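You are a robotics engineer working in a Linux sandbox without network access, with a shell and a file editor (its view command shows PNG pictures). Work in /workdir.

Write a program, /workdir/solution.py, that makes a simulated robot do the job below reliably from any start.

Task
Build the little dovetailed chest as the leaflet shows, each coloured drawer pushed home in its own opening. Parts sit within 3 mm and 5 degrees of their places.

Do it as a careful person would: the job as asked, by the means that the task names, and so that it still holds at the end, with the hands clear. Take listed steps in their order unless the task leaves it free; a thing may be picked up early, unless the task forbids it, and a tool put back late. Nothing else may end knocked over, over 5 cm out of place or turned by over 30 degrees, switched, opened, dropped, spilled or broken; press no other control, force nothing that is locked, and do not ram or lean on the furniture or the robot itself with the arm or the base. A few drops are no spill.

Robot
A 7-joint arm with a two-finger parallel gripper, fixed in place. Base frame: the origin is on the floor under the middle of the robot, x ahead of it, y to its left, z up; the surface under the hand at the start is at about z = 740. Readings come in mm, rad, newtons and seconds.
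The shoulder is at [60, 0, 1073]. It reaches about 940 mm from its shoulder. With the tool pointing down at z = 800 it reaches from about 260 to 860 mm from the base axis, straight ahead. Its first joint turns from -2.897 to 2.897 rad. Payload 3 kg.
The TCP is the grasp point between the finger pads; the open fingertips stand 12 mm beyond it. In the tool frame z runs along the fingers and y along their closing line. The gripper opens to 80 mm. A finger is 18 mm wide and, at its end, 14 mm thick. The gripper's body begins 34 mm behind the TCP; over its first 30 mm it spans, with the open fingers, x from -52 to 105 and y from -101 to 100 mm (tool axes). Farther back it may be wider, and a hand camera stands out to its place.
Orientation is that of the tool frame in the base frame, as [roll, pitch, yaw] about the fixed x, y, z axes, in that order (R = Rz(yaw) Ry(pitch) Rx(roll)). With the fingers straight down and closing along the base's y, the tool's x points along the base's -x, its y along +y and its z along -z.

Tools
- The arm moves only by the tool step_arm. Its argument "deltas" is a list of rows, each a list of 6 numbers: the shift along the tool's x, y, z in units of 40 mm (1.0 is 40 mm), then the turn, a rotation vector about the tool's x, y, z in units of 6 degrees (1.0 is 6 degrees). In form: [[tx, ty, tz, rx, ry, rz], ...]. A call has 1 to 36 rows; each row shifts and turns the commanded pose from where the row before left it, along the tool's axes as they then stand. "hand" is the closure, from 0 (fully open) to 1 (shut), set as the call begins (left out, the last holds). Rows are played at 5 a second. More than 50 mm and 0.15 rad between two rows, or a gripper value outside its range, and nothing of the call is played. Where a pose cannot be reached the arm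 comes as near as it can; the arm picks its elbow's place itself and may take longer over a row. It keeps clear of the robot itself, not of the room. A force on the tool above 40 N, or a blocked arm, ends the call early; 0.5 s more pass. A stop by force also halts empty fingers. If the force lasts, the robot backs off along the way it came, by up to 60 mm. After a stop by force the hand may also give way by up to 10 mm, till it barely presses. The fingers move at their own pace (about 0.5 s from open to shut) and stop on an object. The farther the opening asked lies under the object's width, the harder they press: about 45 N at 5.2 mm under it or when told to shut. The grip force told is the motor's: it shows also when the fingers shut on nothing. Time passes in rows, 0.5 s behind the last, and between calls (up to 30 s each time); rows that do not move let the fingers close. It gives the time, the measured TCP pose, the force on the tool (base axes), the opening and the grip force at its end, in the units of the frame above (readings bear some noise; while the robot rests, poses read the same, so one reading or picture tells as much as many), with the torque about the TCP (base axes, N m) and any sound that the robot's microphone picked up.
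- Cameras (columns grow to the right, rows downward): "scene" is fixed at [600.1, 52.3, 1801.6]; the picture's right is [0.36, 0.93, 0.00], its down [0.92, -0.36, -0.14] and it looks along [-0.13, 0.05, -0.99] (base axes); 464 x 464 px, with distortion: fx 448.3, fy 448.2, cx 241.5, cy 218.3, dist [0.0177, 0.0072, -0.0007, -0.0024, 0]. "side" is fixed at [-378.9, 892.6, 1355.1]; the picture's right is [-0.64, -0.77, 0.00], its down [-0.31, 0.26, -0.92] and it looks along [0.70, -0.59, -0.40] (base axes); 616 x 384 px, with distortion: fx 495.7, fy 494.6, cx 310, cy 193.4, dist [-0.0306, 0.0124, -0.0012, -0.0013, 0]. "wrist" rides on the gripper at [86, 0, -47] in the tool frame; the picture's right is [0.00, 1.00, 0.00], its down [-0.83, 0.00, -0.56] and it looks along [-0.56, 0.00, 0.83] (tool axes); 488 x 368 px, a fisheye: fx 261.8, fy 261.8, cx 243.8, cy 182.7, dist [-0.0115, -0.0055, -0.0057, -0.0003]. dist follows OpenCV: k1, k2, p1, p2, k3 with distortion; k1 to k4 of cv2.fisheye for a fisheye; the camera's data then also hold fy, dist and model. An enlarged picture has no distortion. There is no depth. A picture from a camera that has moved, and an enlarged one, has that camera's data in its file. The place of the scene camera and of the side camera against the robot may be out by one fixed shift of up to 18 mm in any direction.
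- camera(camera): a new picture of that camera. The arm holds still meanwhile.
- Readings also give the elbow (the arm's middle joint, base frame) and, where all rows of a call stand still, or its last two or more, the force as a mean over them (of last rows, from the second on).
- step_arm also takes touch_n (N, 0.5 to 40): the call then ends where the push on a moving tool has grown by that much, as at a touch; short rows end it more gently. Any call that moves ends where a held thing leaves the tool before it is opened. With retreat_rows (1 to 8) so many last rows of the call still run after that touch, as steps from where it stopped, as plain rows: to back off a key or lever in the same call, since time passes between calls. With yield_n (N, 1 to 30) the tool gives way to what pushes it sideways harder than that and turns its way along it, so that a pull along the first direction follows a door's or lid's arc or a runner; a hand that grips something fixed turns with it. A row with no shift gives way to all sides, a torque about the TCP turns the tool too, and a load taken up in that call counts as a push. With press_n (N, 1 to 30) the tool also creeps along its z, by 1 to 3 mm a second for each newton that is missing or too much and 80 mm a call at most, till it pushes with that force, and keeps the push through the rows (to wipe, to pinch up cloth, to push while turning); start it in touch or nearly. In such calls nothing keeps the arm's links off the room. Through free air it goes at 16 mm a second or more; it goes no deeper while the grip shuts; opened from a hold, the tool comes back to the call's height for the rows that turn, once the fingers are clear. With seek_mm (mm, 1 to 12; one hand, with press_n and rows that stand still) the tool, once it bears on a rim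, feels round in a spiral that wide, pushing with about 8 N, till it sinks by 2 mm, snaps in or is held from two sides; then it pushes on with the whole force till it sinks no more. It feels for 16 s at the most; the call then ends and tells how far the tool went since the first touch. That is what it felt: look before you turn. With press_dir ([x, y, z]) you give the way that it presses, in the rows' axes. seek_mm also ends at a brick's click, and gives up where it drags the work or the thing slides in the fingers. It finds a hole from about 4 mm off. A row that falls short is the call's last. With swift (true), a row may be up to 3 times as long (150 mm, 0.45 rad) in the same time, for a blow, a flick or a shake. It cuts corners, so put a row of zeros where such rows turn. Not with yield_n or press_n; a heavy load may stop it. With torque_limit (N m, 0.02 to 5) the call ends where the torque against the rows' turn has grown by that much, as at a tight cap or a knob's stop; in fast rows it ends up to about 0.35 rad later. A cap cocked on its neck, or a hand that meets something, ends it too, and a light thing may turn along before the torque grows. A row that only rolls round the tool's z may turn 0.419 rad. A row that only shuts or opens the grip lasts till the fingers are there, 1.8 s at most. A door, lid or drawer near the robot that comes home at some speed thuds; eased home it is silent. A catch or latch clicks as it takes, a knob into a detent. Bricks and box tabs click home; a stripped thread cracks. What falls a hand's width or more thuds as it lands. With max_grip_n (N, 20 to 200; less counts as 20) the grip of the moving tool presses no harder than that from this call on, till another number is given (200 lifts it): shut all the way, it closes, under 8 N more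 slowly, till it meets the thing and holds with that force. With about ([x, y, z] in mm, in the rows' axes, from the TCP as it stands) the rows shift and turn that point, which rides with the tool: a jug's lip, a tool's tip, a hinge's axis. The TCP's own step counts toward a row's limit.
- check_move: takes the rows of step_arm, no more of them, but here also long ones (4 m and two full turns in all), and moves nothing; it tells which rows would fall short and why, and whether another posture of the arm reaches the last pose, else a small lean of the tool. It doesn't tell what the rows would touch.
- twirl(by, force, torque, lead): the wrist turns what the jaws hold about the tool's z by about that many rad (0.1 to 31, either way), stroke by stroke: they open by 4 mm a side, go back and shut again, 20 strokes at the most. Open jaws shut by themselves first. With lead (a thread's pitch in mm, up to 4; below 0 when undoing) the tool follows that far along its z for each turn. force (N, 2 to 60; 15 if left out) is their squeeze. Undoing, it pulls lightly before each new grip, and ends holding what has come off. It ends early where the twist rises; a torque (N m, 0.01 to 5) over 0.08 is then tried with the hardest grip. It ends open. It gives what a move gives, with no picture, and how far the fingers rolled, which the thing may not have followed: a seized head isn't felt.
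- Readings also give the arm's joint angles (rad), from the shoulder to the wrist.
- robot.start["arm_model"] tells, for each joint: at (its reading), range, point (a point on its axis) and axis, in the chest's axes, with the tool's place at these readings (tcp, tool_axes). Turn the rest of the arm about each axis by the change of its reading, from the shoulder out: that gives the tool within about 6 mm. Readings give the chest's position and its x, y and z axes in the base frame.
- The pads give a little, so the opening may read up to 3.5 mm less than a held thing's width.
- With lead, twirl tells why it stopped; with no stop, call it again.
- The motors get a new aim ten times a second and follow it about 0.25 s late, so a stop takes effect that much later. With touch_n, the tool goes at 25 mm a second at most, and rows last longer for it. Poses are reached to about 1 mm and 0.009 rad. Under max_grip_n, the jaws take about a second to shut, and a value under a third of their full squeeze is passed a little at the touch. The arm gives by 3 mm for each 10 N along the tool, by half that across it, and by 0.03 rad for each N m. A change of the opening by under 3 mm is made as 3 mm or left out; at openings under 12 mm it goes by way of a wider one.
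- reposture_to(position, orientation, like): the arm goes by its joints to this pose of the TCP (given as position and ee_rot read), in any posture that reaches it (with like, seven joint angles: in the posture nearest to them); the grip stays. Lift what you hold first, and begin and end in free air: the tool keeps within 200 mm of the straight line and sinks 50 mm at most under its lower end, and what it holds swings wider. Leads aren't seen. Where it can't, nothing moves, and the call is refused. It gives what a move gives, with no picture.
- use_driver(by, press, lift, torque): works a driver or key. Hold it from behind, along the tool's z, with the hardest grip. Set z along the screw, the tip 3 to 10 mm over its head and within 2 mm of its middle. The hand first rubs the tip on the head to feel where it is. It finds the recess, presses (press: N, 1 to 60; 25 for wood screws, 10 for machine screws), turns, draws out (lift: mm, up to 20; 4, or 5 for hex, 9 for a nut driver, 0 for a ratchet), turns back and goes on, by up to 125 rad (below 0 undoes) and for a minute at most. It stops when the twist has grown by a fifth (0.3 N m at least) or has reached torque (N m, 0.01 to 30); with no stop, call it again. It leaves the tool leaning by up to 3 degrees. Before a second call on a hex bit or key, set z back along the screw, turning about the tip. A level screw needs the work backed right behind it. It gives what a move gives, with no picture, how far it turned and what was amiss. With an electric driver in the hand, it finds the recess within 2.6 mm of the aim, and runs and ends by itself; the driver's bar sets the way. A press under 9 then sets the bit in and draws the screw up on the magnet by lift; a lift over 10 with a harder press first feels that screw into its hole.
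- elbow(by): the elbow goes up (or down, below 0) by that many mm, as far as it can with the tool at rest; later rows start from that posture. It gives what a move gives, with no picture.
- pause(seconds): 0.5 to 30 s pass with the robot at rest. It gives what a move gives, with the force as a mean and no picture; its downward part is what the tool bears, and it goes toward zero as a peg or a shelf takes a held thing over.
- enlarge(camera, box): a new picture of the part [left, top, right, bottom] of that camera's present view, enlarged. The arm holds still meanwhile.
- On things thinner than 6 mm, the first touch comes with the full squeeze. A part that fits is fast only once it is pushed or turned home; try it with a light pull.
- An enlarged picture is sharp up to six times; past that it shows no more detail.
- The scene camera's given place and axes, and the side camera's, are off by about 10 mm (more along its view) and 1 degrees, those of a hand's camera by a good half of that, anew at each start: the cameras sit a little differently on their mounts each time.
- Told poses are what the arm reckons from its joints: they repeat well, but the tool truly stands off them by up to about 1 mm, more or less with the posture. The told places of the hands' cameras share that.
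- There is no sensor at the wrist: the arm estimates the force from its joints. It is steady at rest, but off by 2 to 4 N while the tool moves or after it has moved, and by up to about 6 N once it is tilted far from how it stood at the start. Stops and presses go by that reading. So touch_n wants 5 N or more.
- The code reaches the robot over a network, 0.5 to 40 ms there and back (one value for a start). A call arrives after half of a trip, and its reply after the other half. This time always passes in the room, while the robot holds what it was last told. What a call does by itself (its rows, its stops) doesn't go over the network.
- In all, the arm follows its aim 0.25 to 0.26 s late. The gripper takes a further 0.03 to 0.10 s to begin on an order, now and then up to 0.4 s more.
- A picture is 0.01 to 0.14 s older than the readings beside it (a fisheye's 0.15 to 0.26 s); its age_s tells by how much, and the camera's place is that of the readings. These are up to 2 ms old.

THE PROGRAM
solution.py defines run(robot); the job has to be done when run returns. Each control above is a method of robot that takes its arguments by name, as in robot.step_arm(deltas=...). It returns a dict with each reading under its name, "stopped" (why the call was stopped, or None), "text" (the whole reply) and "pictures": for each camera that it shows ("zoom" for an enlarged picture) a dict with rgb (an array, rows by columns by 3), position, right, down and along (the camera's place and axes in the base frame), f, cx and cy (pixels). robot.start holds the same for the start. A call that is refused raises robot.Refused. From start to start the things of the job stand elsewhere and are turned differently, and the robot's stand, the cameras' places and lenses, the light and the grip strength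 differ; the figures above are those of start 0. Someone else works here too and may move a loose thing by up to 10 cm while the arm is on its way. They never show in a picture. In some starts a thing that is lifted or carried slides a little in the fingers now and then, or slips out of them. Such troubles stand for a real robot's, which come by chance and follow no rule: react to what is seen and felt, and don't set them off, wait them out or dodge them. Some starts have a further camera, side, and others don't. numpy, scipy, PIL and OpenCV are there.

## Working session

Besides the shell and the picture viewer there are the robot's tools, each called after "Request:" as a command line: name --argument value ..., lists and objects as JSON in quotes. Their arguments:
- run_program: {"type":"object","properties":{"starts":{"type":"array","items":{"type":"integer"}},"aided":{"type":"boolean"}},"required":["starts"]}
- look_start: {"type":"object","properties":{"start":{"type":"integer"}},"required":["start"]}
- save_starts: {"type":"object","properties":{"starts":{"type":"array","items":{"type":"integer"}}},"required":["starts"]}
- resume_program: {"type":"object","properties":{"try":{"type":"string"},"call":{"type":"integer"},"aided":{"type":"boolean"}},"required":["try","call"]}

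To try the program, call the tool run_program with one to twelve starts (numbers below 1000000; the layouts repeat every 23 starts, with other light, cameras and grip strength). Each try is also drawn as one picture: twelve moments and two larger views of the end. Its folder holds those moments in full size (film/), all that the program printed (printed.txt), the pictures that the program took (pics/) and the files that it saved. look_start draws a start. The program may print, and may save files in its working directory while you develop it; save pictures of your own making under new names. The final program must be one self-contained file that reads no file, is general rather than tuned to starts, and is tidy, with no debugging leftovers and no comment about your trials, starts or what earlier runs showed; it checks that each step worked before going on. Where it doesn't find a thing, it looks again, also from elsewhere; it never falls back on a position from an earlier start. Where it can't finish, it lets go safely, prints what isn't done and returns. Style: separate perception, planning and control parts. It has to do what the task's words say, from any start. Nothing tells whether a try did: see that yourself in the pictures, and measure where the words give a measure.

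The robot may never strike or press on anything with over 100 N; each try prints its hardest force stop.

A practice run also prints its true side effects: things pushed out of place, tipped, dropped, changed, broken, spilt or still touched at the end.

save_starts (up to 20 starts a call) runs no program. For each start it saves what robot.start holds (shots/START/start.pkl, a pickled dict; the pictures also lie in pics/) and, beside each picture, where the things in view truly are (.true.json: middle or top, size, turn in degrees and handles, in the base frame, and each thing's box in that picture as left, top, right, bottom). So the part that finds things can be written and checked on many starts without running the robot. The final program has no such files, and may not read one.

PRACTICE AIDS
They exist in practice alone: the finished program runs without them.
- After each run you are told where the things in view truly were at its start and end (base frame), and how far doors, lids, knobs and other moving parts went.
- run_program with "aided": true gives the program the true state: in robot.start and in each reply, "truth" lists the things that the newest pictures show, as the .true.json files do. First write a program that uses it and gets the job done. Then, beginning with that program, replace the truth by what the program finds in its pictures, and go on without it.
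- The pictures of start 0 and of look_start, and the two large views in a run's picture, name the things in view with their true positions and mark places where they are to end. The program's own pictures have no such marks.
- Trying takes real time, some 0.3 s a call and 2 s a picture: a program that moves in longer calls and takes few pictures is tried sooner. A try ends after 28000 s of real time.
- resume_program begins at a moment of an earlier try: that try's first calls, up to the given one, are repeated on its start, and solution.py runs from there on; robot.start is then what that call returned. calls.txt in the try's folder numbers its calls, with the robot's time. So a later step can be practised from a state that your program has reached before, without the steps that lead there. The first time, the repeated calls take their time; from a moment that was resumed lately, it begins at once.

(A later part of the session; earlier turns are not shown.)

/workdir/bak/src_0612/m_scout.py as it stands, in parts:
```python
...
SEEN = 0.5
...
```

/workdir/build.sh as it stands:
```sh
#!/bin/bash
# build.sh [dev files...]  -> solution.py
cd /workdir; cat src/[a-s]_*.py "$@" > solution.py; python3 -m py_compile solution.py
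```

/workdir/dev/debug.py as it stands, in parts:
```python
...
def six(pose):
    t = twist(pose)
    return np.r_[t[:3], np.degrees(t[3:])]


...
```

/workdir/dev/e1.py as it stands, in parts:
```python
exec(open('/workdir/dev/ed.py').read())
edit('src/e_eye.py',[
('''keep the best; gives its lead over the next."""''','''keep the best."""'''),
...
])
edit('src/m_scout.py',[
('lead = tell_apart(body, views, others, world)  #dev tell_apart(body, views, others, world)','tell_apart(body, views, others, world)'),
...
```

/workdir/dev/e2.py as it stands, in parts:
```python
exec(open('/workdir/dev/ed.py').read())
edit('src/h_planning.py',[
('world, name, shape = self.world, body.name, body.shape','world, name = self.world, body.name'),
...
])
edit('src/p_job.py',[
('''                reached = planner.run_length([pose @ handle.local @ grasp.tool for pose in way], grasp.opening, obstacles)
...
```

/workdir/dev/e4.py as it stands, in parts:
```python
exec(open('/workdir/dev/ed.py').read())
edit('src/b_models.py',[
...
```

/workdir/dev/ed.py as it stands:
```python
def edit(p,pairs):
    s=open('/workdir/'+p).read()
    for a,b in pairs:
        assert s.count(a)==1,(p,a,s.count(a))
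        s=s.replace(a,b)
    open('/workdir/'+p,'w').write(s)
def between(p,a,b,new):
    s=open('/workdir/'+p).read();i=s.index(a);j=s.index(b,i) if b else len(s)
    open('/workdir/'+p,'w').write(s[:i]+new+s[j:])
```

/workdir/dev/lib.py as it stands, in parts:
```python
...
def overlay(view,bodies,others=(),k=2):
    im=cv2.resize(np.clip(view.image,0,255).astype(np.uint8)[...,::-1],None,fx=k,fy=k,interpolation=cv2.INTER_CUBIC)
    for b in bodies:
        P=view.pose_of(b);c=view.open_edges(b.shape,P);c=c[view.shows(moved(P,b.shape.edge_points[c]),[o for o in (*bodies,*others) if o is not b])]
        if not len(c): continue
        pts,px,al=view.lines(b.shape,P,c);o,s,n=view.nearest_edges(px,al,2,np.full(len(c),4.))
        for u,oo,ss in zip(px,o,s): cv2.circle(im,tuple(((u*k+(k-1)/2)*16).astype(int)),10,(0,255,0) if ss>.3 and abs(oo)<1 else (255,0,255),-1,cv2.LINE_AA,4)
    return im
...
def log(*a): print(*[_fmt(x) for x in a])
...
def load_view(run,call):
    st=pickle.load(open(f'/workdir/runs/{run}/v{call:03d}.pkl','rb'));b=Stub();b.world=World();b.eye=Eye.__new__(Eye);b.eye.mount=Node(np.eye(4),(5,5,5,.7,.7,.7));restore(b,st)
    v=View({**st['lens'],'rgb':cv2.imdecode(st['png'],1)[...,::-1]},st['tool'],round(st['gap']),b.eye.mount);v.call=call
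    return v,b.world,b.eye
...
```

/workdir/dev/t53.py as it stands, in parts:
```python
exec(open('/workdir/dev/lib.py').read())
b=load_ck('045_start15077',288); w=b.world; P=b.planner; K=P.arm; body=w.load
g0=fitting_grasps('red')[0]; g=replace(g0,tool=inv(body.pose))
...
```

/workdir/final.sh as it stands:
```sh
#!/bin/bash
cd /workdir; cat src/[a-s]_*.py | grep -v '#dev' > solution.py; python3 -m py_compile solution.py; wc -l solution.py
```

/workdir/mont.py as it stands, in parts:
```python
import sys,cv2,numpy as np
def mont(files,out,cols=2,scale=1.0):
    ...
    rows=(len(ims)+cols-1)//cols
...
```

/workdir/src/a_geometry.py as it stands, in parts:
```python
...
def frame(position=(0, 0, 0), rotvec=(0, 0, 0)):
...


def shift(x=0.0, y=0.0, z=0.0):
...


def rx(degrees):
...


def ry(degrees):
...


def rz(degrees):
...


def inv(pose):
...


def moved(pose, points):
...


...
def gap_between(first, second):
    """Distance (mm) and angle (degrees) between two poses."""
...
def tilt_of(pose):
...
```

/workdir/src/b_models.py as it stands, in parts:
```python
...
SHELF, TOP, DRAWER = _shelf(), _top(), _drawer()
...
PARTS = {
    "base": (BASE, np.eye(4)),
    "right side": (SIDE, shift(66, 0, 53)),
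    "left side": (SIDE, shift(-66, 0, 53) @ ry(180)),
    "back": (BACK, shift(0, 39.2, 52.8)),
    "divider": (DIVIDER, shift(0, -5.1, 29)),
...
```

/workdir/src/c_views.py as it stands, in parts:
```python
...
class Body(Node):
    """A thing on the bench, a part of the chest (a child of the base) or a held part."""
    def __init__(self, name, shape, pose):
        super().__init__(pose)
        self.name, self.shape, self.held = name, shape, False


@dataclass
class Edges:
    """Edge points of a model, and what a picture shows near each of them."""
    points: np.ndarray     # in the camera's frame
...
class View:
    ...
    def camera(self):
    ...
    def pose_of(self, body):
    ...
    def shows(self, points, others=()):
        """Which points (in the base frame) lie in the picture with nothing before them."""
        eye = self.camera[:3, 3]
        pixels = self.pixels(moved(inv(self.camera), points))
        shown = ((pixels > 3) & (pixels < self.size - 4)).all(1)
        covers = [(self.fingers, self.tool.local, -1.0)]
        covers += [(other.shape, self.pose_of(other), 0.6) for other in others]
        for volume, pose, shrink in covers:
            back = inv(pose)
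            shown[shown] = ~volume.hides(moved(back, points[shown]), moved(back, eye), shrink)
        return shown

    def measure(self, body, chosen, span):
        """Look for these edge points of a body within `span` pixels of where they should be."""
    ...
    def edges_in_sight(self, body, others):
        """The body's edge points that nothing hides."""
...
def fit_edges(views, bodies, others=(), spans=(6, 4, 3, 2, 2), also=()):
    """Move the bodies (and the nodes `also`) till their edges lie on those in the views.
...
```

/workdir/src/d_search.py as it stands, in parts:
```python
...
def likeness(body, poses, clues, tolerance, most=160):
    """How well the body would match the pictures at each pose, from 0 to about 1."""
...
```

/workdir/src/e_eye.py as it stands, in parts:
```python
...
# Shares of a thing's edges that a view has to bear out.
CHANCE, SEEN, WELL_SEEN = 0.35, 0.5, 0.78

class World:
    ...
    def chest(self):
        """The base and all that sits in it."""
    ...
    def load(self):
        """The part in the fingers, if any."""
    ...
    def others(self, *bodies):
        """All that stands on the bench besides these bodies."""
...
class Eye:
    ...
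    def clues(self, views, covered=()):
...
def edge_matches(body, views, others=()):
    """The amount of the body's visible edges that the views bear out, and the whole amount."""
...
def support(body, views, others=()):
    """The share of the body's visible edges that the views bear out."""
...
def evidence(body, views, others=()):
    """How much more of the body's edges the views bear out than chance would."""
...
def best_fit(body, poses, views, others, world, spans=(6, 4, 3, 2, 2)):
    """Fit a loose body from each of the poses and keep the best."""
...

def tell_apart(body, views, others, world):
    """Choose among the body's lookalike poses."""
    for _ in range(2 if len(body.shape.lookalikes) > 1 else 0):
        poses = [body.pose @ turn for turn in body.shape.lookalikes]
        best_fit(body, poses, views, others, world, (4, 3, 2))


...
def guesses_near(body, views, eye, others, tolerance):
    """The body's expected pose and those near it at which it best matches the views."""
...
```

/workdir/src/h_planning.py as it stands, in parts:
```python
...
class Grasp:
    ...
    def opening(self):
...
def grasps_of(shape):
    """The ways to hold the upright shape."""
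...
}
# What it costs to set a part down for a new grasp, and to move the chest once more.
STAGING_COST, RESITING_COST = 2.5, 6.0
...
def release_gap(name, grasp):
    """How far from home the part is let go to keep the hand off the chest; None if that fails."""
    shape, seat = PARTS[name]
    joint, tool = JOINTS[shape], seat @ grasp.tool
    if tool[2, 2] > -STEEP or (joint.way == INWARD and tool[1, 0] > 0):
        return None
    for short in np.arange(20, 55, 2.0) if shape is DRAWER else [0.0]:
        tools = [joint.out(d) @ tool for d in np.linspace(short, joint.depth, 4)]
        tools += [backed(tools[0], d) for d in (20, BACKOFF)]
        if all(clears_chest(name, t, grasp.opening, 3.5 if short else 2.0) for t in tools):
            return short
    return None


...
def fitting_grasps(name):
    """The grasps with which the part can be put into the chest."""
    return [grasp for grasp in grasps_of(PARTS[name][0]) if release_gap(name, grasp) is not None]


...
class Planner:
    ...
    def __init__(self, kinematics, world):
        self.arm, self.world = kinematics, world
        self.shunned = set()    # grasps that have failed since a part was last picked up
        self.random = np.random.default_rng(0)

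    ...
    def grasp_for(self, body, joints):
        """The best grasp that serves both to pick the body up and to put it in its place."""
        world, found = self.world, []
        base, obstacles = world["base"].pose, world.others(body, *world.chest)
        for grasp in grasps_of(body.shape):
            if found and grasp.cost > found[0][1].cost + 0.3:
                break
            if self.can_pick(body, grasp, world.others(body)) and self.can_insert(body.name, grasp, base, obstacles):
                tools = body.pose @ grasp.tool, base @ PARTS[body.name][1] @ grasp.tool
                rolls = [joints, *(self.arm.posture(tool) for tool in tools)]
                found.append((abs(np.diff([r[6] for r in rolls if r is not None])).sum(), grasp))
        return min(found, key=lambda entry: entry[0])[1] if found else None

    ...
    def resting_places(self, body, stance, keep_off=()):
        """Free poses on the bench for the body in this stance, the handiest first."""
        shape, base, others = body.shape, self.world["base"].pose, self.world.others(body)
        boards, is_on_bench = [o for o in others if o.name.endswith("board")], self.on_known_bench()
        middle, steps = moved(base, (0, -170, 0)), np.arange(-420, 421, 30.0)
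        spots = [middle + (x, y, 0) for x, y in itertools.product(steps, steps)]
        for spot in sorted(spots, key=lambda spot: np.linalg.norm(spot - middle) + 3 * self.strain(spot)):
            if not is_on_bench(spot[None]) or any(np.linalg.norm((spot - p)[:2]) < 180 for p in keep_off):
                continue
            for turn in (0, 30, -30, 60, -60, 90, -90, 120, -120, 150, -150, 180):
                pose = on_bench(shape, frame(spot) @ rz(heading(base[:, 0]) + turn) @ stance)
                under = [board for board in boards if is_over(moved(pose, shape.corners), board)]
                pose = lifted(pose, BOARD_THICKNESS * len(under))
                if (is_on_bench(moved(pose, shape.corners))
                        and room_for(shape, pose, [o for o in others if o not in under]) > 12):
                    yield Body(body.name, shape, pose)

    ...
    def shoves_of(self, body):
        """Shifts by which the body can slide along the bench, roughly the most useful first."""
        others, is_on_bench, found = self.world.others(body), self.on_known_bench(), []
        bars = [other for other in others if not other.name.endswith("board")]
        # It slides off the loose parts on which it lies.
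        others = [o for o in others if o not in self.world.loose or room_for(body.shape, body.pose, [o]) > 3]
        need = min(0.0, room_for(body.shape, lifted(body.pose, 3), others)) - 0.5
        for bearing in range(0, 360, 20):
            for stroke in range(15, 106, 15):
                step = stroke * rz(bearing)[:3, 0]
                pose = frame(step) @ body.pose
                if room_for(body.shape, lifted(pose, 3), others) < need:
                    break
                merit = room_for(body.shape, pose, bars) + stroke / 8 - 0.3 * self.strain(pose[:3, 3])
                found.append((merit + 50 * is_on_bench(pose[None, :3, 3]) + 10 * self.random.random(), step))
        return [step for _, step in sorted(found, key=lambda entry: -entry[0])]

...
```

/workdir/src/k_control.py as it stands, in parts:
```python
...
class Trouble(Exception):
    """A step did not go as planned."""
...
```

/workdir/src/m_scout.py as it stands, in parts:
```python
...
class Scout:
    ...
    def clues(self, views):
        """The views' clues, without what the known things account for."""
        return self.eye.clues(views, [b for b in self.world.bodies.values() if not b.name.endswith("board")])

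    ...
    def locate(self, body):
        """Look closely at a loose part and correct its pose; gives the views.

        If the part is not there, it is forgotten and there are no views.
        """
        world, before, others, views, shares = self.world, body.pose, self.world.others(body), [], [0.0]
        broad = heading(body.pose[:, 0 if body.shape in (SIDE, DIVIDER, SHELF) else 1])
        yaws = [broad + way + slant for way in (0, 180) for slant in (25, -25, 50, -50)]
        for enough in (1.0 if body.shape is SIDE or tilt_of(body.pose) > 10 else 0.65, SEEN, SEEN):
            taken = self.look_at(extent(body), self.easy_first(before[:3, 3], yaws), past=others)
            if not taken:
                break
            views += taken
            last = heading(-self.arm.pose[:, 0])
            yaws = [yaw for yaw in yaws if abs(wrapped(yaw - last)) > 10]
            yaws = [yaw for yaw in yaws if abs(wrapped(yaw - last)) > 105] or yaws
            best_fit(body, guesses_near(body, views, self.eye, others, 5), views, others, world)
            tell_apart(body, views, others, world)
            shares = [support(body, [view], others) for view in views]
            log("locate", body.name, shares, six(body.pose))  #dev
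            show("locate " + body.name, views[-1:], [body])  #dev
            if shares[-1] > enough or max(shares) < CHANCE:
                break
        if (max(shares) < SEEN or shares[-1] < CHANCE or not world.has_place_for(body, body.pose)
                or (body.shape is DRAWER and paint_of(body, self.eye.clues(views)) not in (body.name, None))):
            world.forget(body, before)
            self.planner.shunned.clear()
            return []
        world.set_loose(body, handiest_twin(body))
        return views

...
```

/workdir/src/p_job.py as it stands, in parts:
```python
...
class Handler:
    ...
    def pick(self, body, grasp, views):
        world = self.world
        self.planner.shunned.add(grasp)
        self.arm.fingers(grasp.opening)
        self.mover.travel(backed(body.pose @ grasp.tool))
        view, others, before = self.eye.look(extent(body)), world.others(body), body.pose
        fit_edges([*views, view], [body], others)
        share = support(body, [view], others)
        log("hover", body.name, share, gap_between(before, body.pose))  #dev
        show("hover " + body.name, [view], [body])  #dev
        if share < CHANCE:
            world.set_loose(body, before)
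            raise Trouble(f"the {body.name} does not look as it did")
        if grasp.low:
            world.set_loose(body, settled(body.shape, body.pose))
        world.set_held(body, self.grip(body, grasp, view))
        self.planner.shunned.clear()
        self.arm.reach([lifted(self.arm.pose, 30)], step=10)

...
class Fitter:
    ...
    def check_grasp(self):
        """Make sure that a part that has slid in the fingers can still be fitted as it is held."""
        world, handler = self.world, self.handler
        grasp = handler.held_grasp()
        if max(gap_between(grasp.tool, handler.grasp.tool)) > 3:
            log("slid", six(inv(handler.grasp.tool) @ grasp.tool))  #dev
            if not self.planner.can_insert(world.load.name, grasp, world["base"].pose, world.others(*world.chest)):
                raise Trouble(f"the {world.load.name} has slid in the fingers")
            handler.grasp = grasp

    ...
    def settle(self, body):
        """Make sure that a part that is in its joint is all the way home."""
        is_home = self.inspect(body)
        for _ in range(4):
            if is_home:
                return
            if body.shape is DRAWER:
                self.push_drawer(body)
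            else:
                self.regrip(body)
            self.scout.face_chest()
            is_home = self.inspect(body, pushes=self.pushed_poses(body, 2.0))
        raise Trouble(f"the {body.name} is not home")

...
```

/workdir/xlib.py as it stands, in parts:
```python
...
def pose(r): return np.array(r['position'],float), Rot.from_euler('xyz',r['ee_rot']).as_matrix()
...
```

View /workdir/v/m.png

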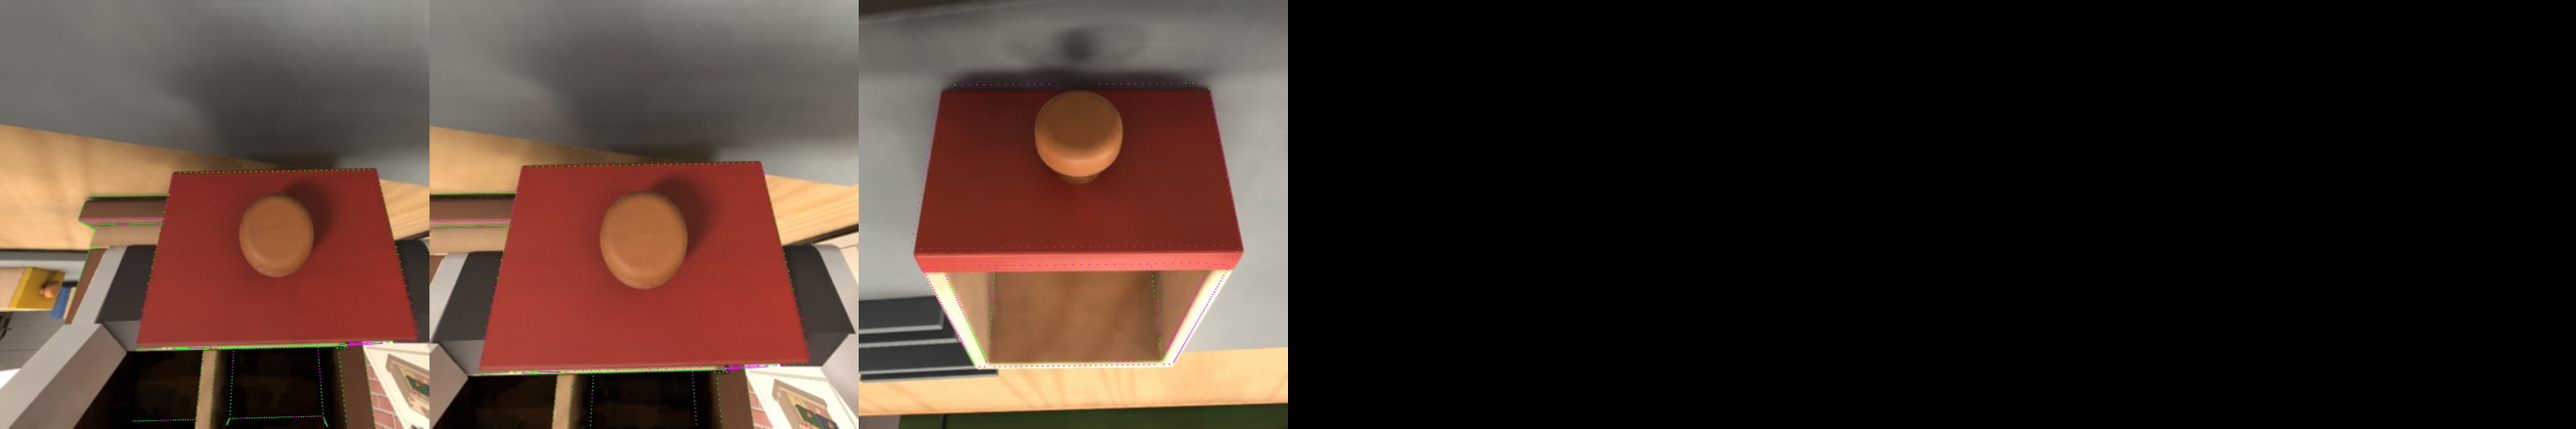

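```bash
cd /workdir && cat > dev/t54.py <<'E'
exec(open('/workdir/dev/lib.py').read())
run='045_start15077'
print([(l,release_gap('red',replace(fitting_grasps('red')[0],tool=fitting_grasps('red')[0].tool@ry(l)))) for l in (-6,0,2,4)],[(round(tilt_of(g.tool)),g.tool[:3,3],release_gap('red',g)) for g in fitting_grasps('red')])
v,w,e=load_view(run,358); b=w['red']; o=w.others(b); print(six(b.pose)); p0=b.pose
best_fit(b,guesses_near(b,[v],e,o,5),[v],o,w); print(six(b.pose),edge_matches(b,[v],o)); p=b.pose
ims=[]
for t in DRAWER.lookalikes:
    best_fit(b,[p@t],[v],o,w,(4,3,2)); print(six(b.pose),np.round(edge_matches(b,[v],o)),evidence(b,[v],o)); ims.append(overlay(v,[b],o))
cv2.imwrite('/workdir/v/m.png',cv2.resize(np.hstack(ims),None,fx=.55,fy=.55,interpolation=cv2.INTER_AREA))
v1=load_view(run,341)[0]; v2,w,e=load_view(run,344); v1.mount=v2.mount; b=w['red']; o=w.others(b)
fit_edges([v1,v2],[b],o); print(six(b.pose),support(b,[v1],o),support(b,[v2],o))
best_fit(b,guesses_near(b,[v2],e,o,3),[v1,v2],o,w); print(six(b.pose),support(b,[v1],o),support(b,[v2],o))
E
python3 dev/t54.py | sed 's/np.float64//g'
```

```text
[(-6, (46.0)), (0, (52.0)), (2, (54.0)), (4, None)] [(18, array([  0., -23.,  11.]), (52.0)), (24, array([  0., -23.,  11.]), (46.0))]
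[224.81 668.96 767.71   0.3   -0.15  39.57]
[224.86 668.82 768.12   0.35  -0.17  39.57] ((254.05498744496228), (360.64934305090776))
[224.85 668.82 768.11   0.34  -0.15  39.57] [253. 360.] 127.36839111402088
[ 224.75  668.79  768.49   60.79 -169.41   -0.05] [260. 317.] 149.44840842330484
[224.61 668.66 768.01   0.3    0.06  39.63] 0.6824469573307779 0.30526467572791277
[224.18 668.72 768.63  -0.01  -0.    39.43] 0.7052568462675584 0.7541257977735434
```

View /workdir/v/m.png

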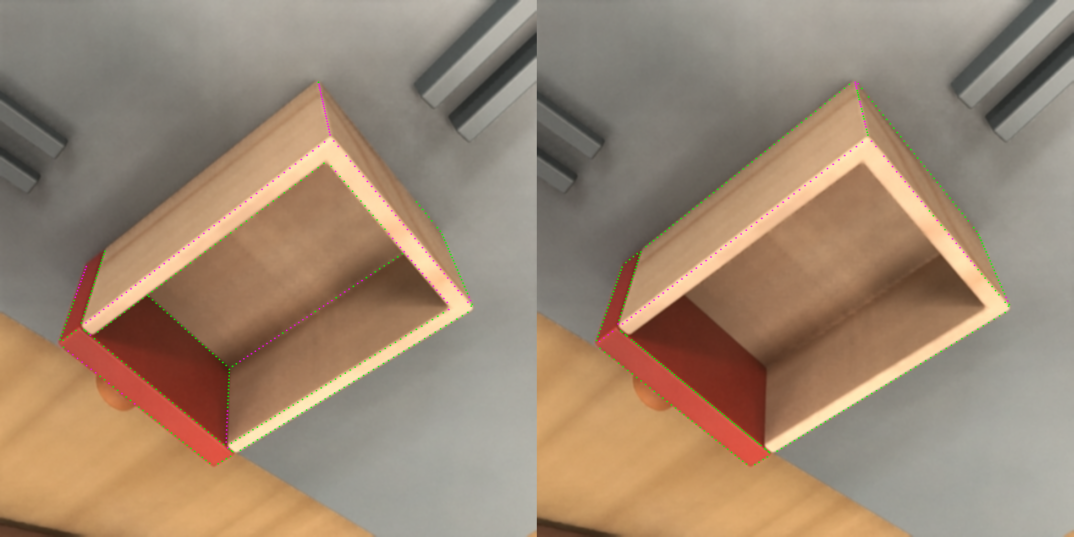

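```bash
cd /workdir && cat > dev/e5.py <<'E'
exec(open('/workdir/dev/ed.py').read())
edit('src/c_views.py',[
('''        covers += [(other.shape, self.pose_of(other), 0.6) for other in others]
''','''        # A board must not hide the foot of a part that is taken to stand a little too deep.
        covers += [(other.shape, self.pose_of(other), 3.0 if other.is_board else 0.6) for other in others]
'''),
('''        self.name, self.shape, self.held = name, shape, False
''','''        self.name, self.shape, self.held = name, shape, False

    @property
    def is_board(self):
        return self.name.endswith("board")
''')])
edit('src/h_planning.py',[
('o.name.endswith("board")','o.is_board'),('other.name.endswith("board")','other.is_board'),
('np.arange(20, 55, 2.0)','np.arange(20, MOST_OUT + 1, 2.0)'),
('''    """The grasps with which the part can be put into the chest."""
    return [grasp for grasp in grasps_of(PARTS[name][0]) if release_gap(name, grasp) is not None]
''','''    """The grasps with which the part can be put into the chest, even if it droops a little in them."""
    gaps = ((grasp, release_gap(name, grasp)) for grasp in grasps_of(PARTS[name][0]))
    return [grasp for grasp, gap in gaps if gap is not None and gap <= MOST_OUT - 6]
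'''),
('''        for grasp in grasps_of(body.shape):
            if found and''','''        for grasp in fitting_grasps(body.name):
            if found and'''),
('''# What it costs to set''','''# How far a drawer may stand out when it is let go, and still be held by its opening.
MOST_OUT = 60.0
# What it costs to set'''),
('# grasps that have failed since a part was last picked up','# grasps that have failed since the last but one was taken'),
])
edit('src/h_planning.py',[('# grasps that have failed since the last but one was taken','# grasps that have just failed')])
edit('src/m_scout.py',[
('b.name.endswith("board")','b.is_board'),
('''            if shares[-1] > enough or max(shares) < CHANCE:
''','''            is_sure = shares[-1] > enough and (len(views) > 1 or gap_between(before, body.pose)[1] < 45)
            if is_sure or max(shares) < CHANCE:
''')])
edit('src/p_job.py',[
('''        fit_edges([*views, view], [body], others)
''','''        fit_edges([*views, view], [body], others)
        if support(body, [view], others) < SEEN:
            best_fit(body, guesses_near(body, [view], self.eye, others, 3), [*views, view], others, world)
'''),
('''                raise Trouble(f"the {world.load.name} has slid in the fingers")
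''','''                self.planner.shunned.add(handler.grasp)
                raise Trouble(f"the {world.load.name} has slid in the fingers")
'''),
])
E
python3 dev/e5.py; python3 dev/t54.py | sed 's/np.float64//g'
cat > dev/t55.py <<'E'
exec(open('/workdir/dev/lib.py').read())
import re
for run in sorted(glob.glob('/workdir/runs/04[235]_*')):
    run=run.split('/')[-1]; last=None
    for l in open(f'/workdir/runs/{run}/log.txt'):
        m=re.match(r'\[(\d+) \d+s\] (locate|hover) ([a-z ]+?) \(?([0-9.]+)',l)
        if not m: continue
        if m[2]=='locate': last=int(m[1]); continue
        if float(m[4])>=0.5: continue
        v1=load_view(run,last)[0]; v2,w,e=load_view(run,int(m[1])); v1.mount=v2.mount; b=w[m[3]]; o=w.others(b); p=b.pose
        fit_edges([v1,v2],[b],o); s=support(b,[v2],o)
        best_fit(b,guesses_near(b,[v2],e,o,3),[v1,v2],o,w); print(run[2:],m[1],m[3],m[4],np.round([s,support(b,[v2],o),*gap_between(p,b.pose)],2))
E
python3 dev/t55.py
```

```text
[(-6, (46.0)), (0, (52.0)), (2, (54.0)), (4, (56.0))] [(18, array([  0., -23.,  11.]), (52.0)), (24, array([  0., -23.,  11.]), (46.0))]
[224.81 668.96 767.71   0.3   -0.15  39.57]
[224.82 668.82 768.12   0.29  -0.13  39.52] ((317.43483128446906), (430.13709360770065))
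[224.82 668.82 768.09   0.27  -0.1   39.51] [318. 430.] 167.31978269982372
[ 224.7   668.79  768.53   60.7  -169.4     0.02] [266. 317.] 155.5346009302724
[224.41 668.77 768.07   0.23  -0.02  39.55] 0.734515196361955 0.3634900815507155
[224.2  668.82 768.51  -0.01   0.01  39.44] 0.7152324847451237 0.7533458223292377
2_start102 299 red 0.48 [0.43 0.72 1.05 0.3 ]
2_start105 198 shelf 0.12 [0.12 0.12 0.32 0.03]
3_start115 445 green 0.37 [0.37 0.77 0.75 0.25]
3_start117 426 green 0.05 [0.04 0.04 0.51 0.37]
5_start15077 344 red 0.31 [0.36 0.75 1.01 0.36]
5_start15077 462 red 0.26 [0.26 0.75 1.54 0.4 ]
5_start15077 548 red 0.26 [0.23 0.75 1.09 0.44]
5_start15077 566 red 0.31 [0.32 0.69 0.83 0.49]
5_start15077 670 red 0.21 [0.22 0.77 1.15 0.4 ]
5_start26340 254 shelf 0.06 [0.06 0.06 0.07 0.01]
5_start4812 212 divider 0.47 [0.48 0.82 0.74 0.5 ]
```

```bash
cd /workdir && python3 - <<'E'
exec(open('/workdir/dev/ed.py').read())
edit('src/e_eye.py',[('CHANCE, SEEN, WELL_SEEN = 0.35, 0.5, 0.78','CHANCE, SEEN, PLAINLY_SEEN, WELL_SEEN = 0.35, 0.5, 0.65, 0.78')])
edit('src/m_scout.py',[('> 10 else 0.65, SEEN','> 10 else PLAINLY_SEEN, SEEN')])
edit('src/p_job.py',[('if support(body, [view], others) < SEEN:','if support(body, [view], others) < PLAINLY_SEEN:')])
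E
cat > dev/t56.py <<'E'
exec(open('/workdir/dev/lib.py').read())
import re
L=[]
for run in sorted(glob.glob('/workdir/runs/04[35]_*')):
    run=run.split('/')[-1]
    for l in open(f'/workdir/runs/{run}/log.txt'):
        m=re.match(r'\[(\d+) \d+s\] locate (red|yellow|blue|green) \(([0-9.]+)\)',l)
        if not m or float(m[3])<.5: continue
        v,w,e=load_view(run,int(m[1])); b=w[m[2]]; o=w.others(b)
        best_fit(b,guesses_near(b,[v],e,o,5),[v],o,w); p=b.pose if b.pose[2,2]>0 else b.pose@ry(180)
        if p[2,2]<.8: continue
        ev=[]
        for t in DRAWER.lookalikes:
            best_fit(b,[p@t],[v],o,w,(4,3,2)); ev.append(evidence(b,[v],o))
        L.append((round(float(ev[0]-ev[1])),run[4:],m[1],m[2]))
L.sort(); print(len(L),np.percentile([x[0] for x in L],[5,25,50,95])); print(L[:6])
E
time python3 dev/t56.py; ./build.sh dev/debug.py
```

```text
168 [13.35 27.   36.5  54.65]
[(-13, 'start115', '425', 'green'), (-5, 'start115', '278', 'red'), (5, 'start15077', '477', 'red'), (7, 'start15077', '563', 'red'), (11, 'start115', '27', 'red'), (12, 'start15077', '341', 'red')]
real	1m44.347s
user	2m10.538s
sys	0m0.976s
```

```bash
cd /workdir && cat > dev/t57.py <<'E'
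exec(open('/workdir/dev/lib.py').read())
import re,os
C=[('043_start115',425,'green'),('043_start115',278,'red')]
for run in sorted(glob.glob('/workdir/runs/0[234]*_*')):
    if not os.path.exists(run+'/log.txt'): continue
    n=0
    for l in open(f'{run}/log.txt'):
        m=re.match(r'\[(\d+) \d+s\] locate (red|yellow|blue|green) \(([0-9.]+)\).*\[(.*)\]',l)
        if not m or float(m[3])<.55: continue
        x=np.array(m[4].split(),float)
        if frame(x[:3],np.radians(x[3:]))[2,2]<-.8 and n<1: C.append((run.split('/')[-1],int(m[1]),m[2])); n+=1
ims=[]
for run,c,name in C:
    try: v,w,e=load_view(run,c)
    except Exception as ex: continue
    b=w[name]; o=w.others(b)
    best_fit(b,guesses_near(b,[v],e,o,5),[v],o,w); p=b.pose if b.pose[2,2]>0 else b.pose@ry(180)
    ev=[];lk=[]
    for t in DRAWER.lookalikes[::-1]:
        best_fit(b,[p@t],[v],o,w,(4,3,2)); ev.append(evidence(b,[v],o)); lk.append([likeness(b,b.pose[None],e.clues([v]),tol)[0] for tol in (1.,2.)])
    print(run,c,name,round(ev[1]-ev[0]),np.array(lk[1])/lk[0]); ims.append(cv2.resize(overlay(v,[b],o),(330,330),interpolation=cv2.INTER_AREA))
ims=ims[:8]; ims+=[ims[0]*0]*(-len(ims)%4)
cv2.imwrite('/workdir/v/m.png',np.vstack([np.hstack(ims[i:i+4]) for i in range(0,len(ims),4)]))
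E
python3 dev/t57.py
```

```text
043_start115 425 green -13 [0.97 0.98]
043_start115 278 red -5 [1.01 1.  ]
027_start14 457 blue 39 [1.01 1.02]
027_start6 379 blue 45 [0.99 0.99]
041_start37 567 blue 18 [1.03 1.03]
042_start107 392 blue 22 [1.   0.99]
043_start109 25 red 19 [1.06 1.08]
043_start115 278 red -5 [1.01 1.  ]
045_start15077 358 red 12 [1.02 1.03]
```

View /workdir/v/m.png

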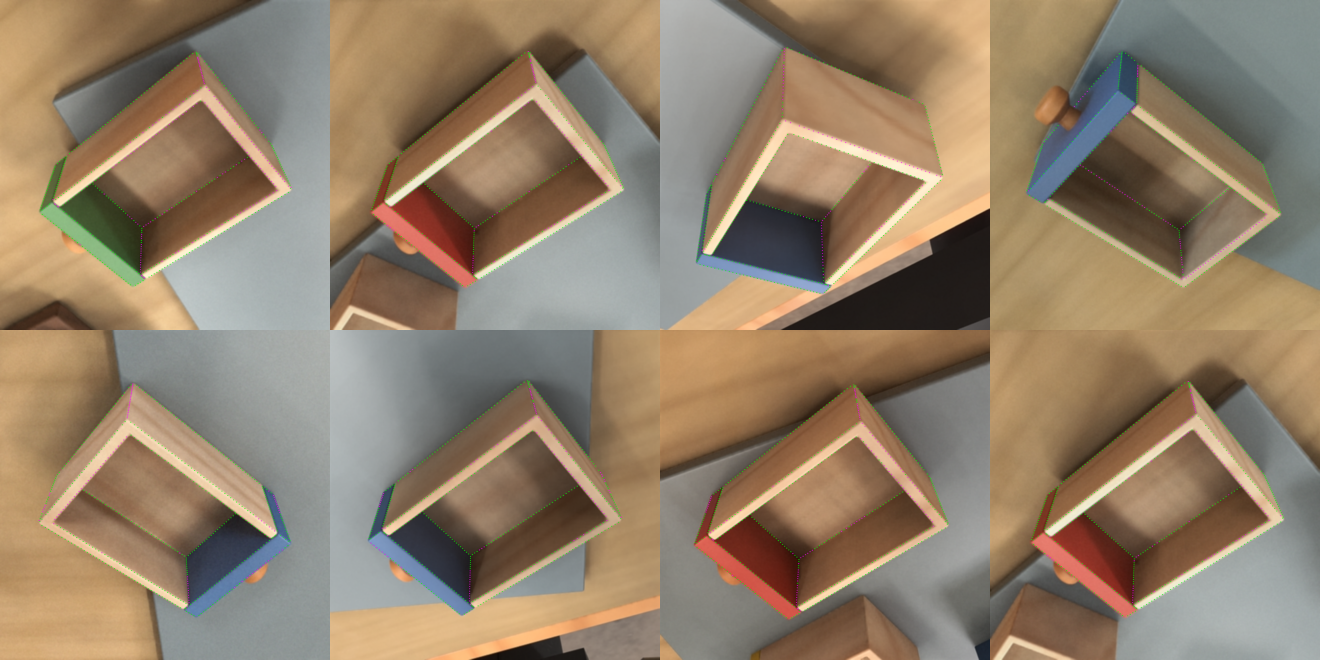

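```bash
cd /workdir && cat > dev/e6.py <<'E'
exec(open('/workdir/dev/ed.py').read())
edit('src/e_eye.py',[
('''def tell_apart(''','''def hollow_share(pose, views, others):
    """How plainly the views show the hollow of a drawer at this pose, from 0 to 1."""
    drawer, strengths = Body("drawer", DRAWER, pose), []
    x, y, _ = DRAWER.edge_points.T
    inner = np.flatnonzero((abs(x) < 24.5) & (y > -25) & (y < 44.5))
    for view in views:
        chosen = np.intersect1d(view.edges_in_sight(drawer, others), inner)
        if len(chosen):
            strengths.extend(view.measure(drawer, chosen, 4).strength)
    return sum(strengths) / (len(strengths) + 20)


def tell_apart('''),
('''        best_fit(body, poses, views, others, world, (4, 3, 2))
''','''        if body.shape is DRAWER:
            poses = [pose for pose in poses if hollow_share(pose, views, others) > CHANCE] or poses
        best_fit(body, poses, views, others, world, (4, 3, 2))
''')])
E
python3 dev/e6.py; cat > dev/t58.py <<'E'
exec(open('/workdir/dev/lib.py').read())
import re
A=[];B=[]
for run in sorted(glob.glob('/workdir/runs/04[235]_*')):
    run=run.split('/')[-1]
    for l in open(f'/workdir/runs/{run}/log.txt'):
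        m=re.match(r'\[(\d+) \d+s\] locate (red|yellow|blue|green|back) \(([0-9.]+)\).*\[(.*)\]',l)
        if not m or float(m[3])<.6: continue
        v,w,e=load_view(run,int(m[1])); o=w.others(w[m[2]]); x=np.array(m[4].split(),float); p=frame(x[:3],np.radians(x[3:]))
        if m[2]=='back':
            s=np.sign(moved(inv(p),v.camera[:3,3])[1]); B.append(hollow_share(p@rx(-90*s)@rz(90)@shift(0,-9,-15),[v],o))
        else: A.append(max(hollow_share(p@t,[v],o) for t in DRAWER.lookalikes))
print(len(A),np.percentile(A,[0,1,5,50,100]),len(B),np.percentile(B,[0,50,90,95,100]))
E
python3 dev/t58.py
```

```text
262 [0.01 0.52 0.8  0.87 0.91] 54 [0.   0.03 0.23 0.32 0.82]
```

```bash
cd /workdir && sed -i 's/hollow_share(pose, views, others) > CHANCE/hollow_share(pose, views, others) > SEEN/' src/e_eye.py && ./final.sh && python3 dev/unused.py | tail -2 && cp -r src bak/src_1200 && ./build.sh dev/debug.py
```

```text
2862 solution.py
undefined set()
long []
```

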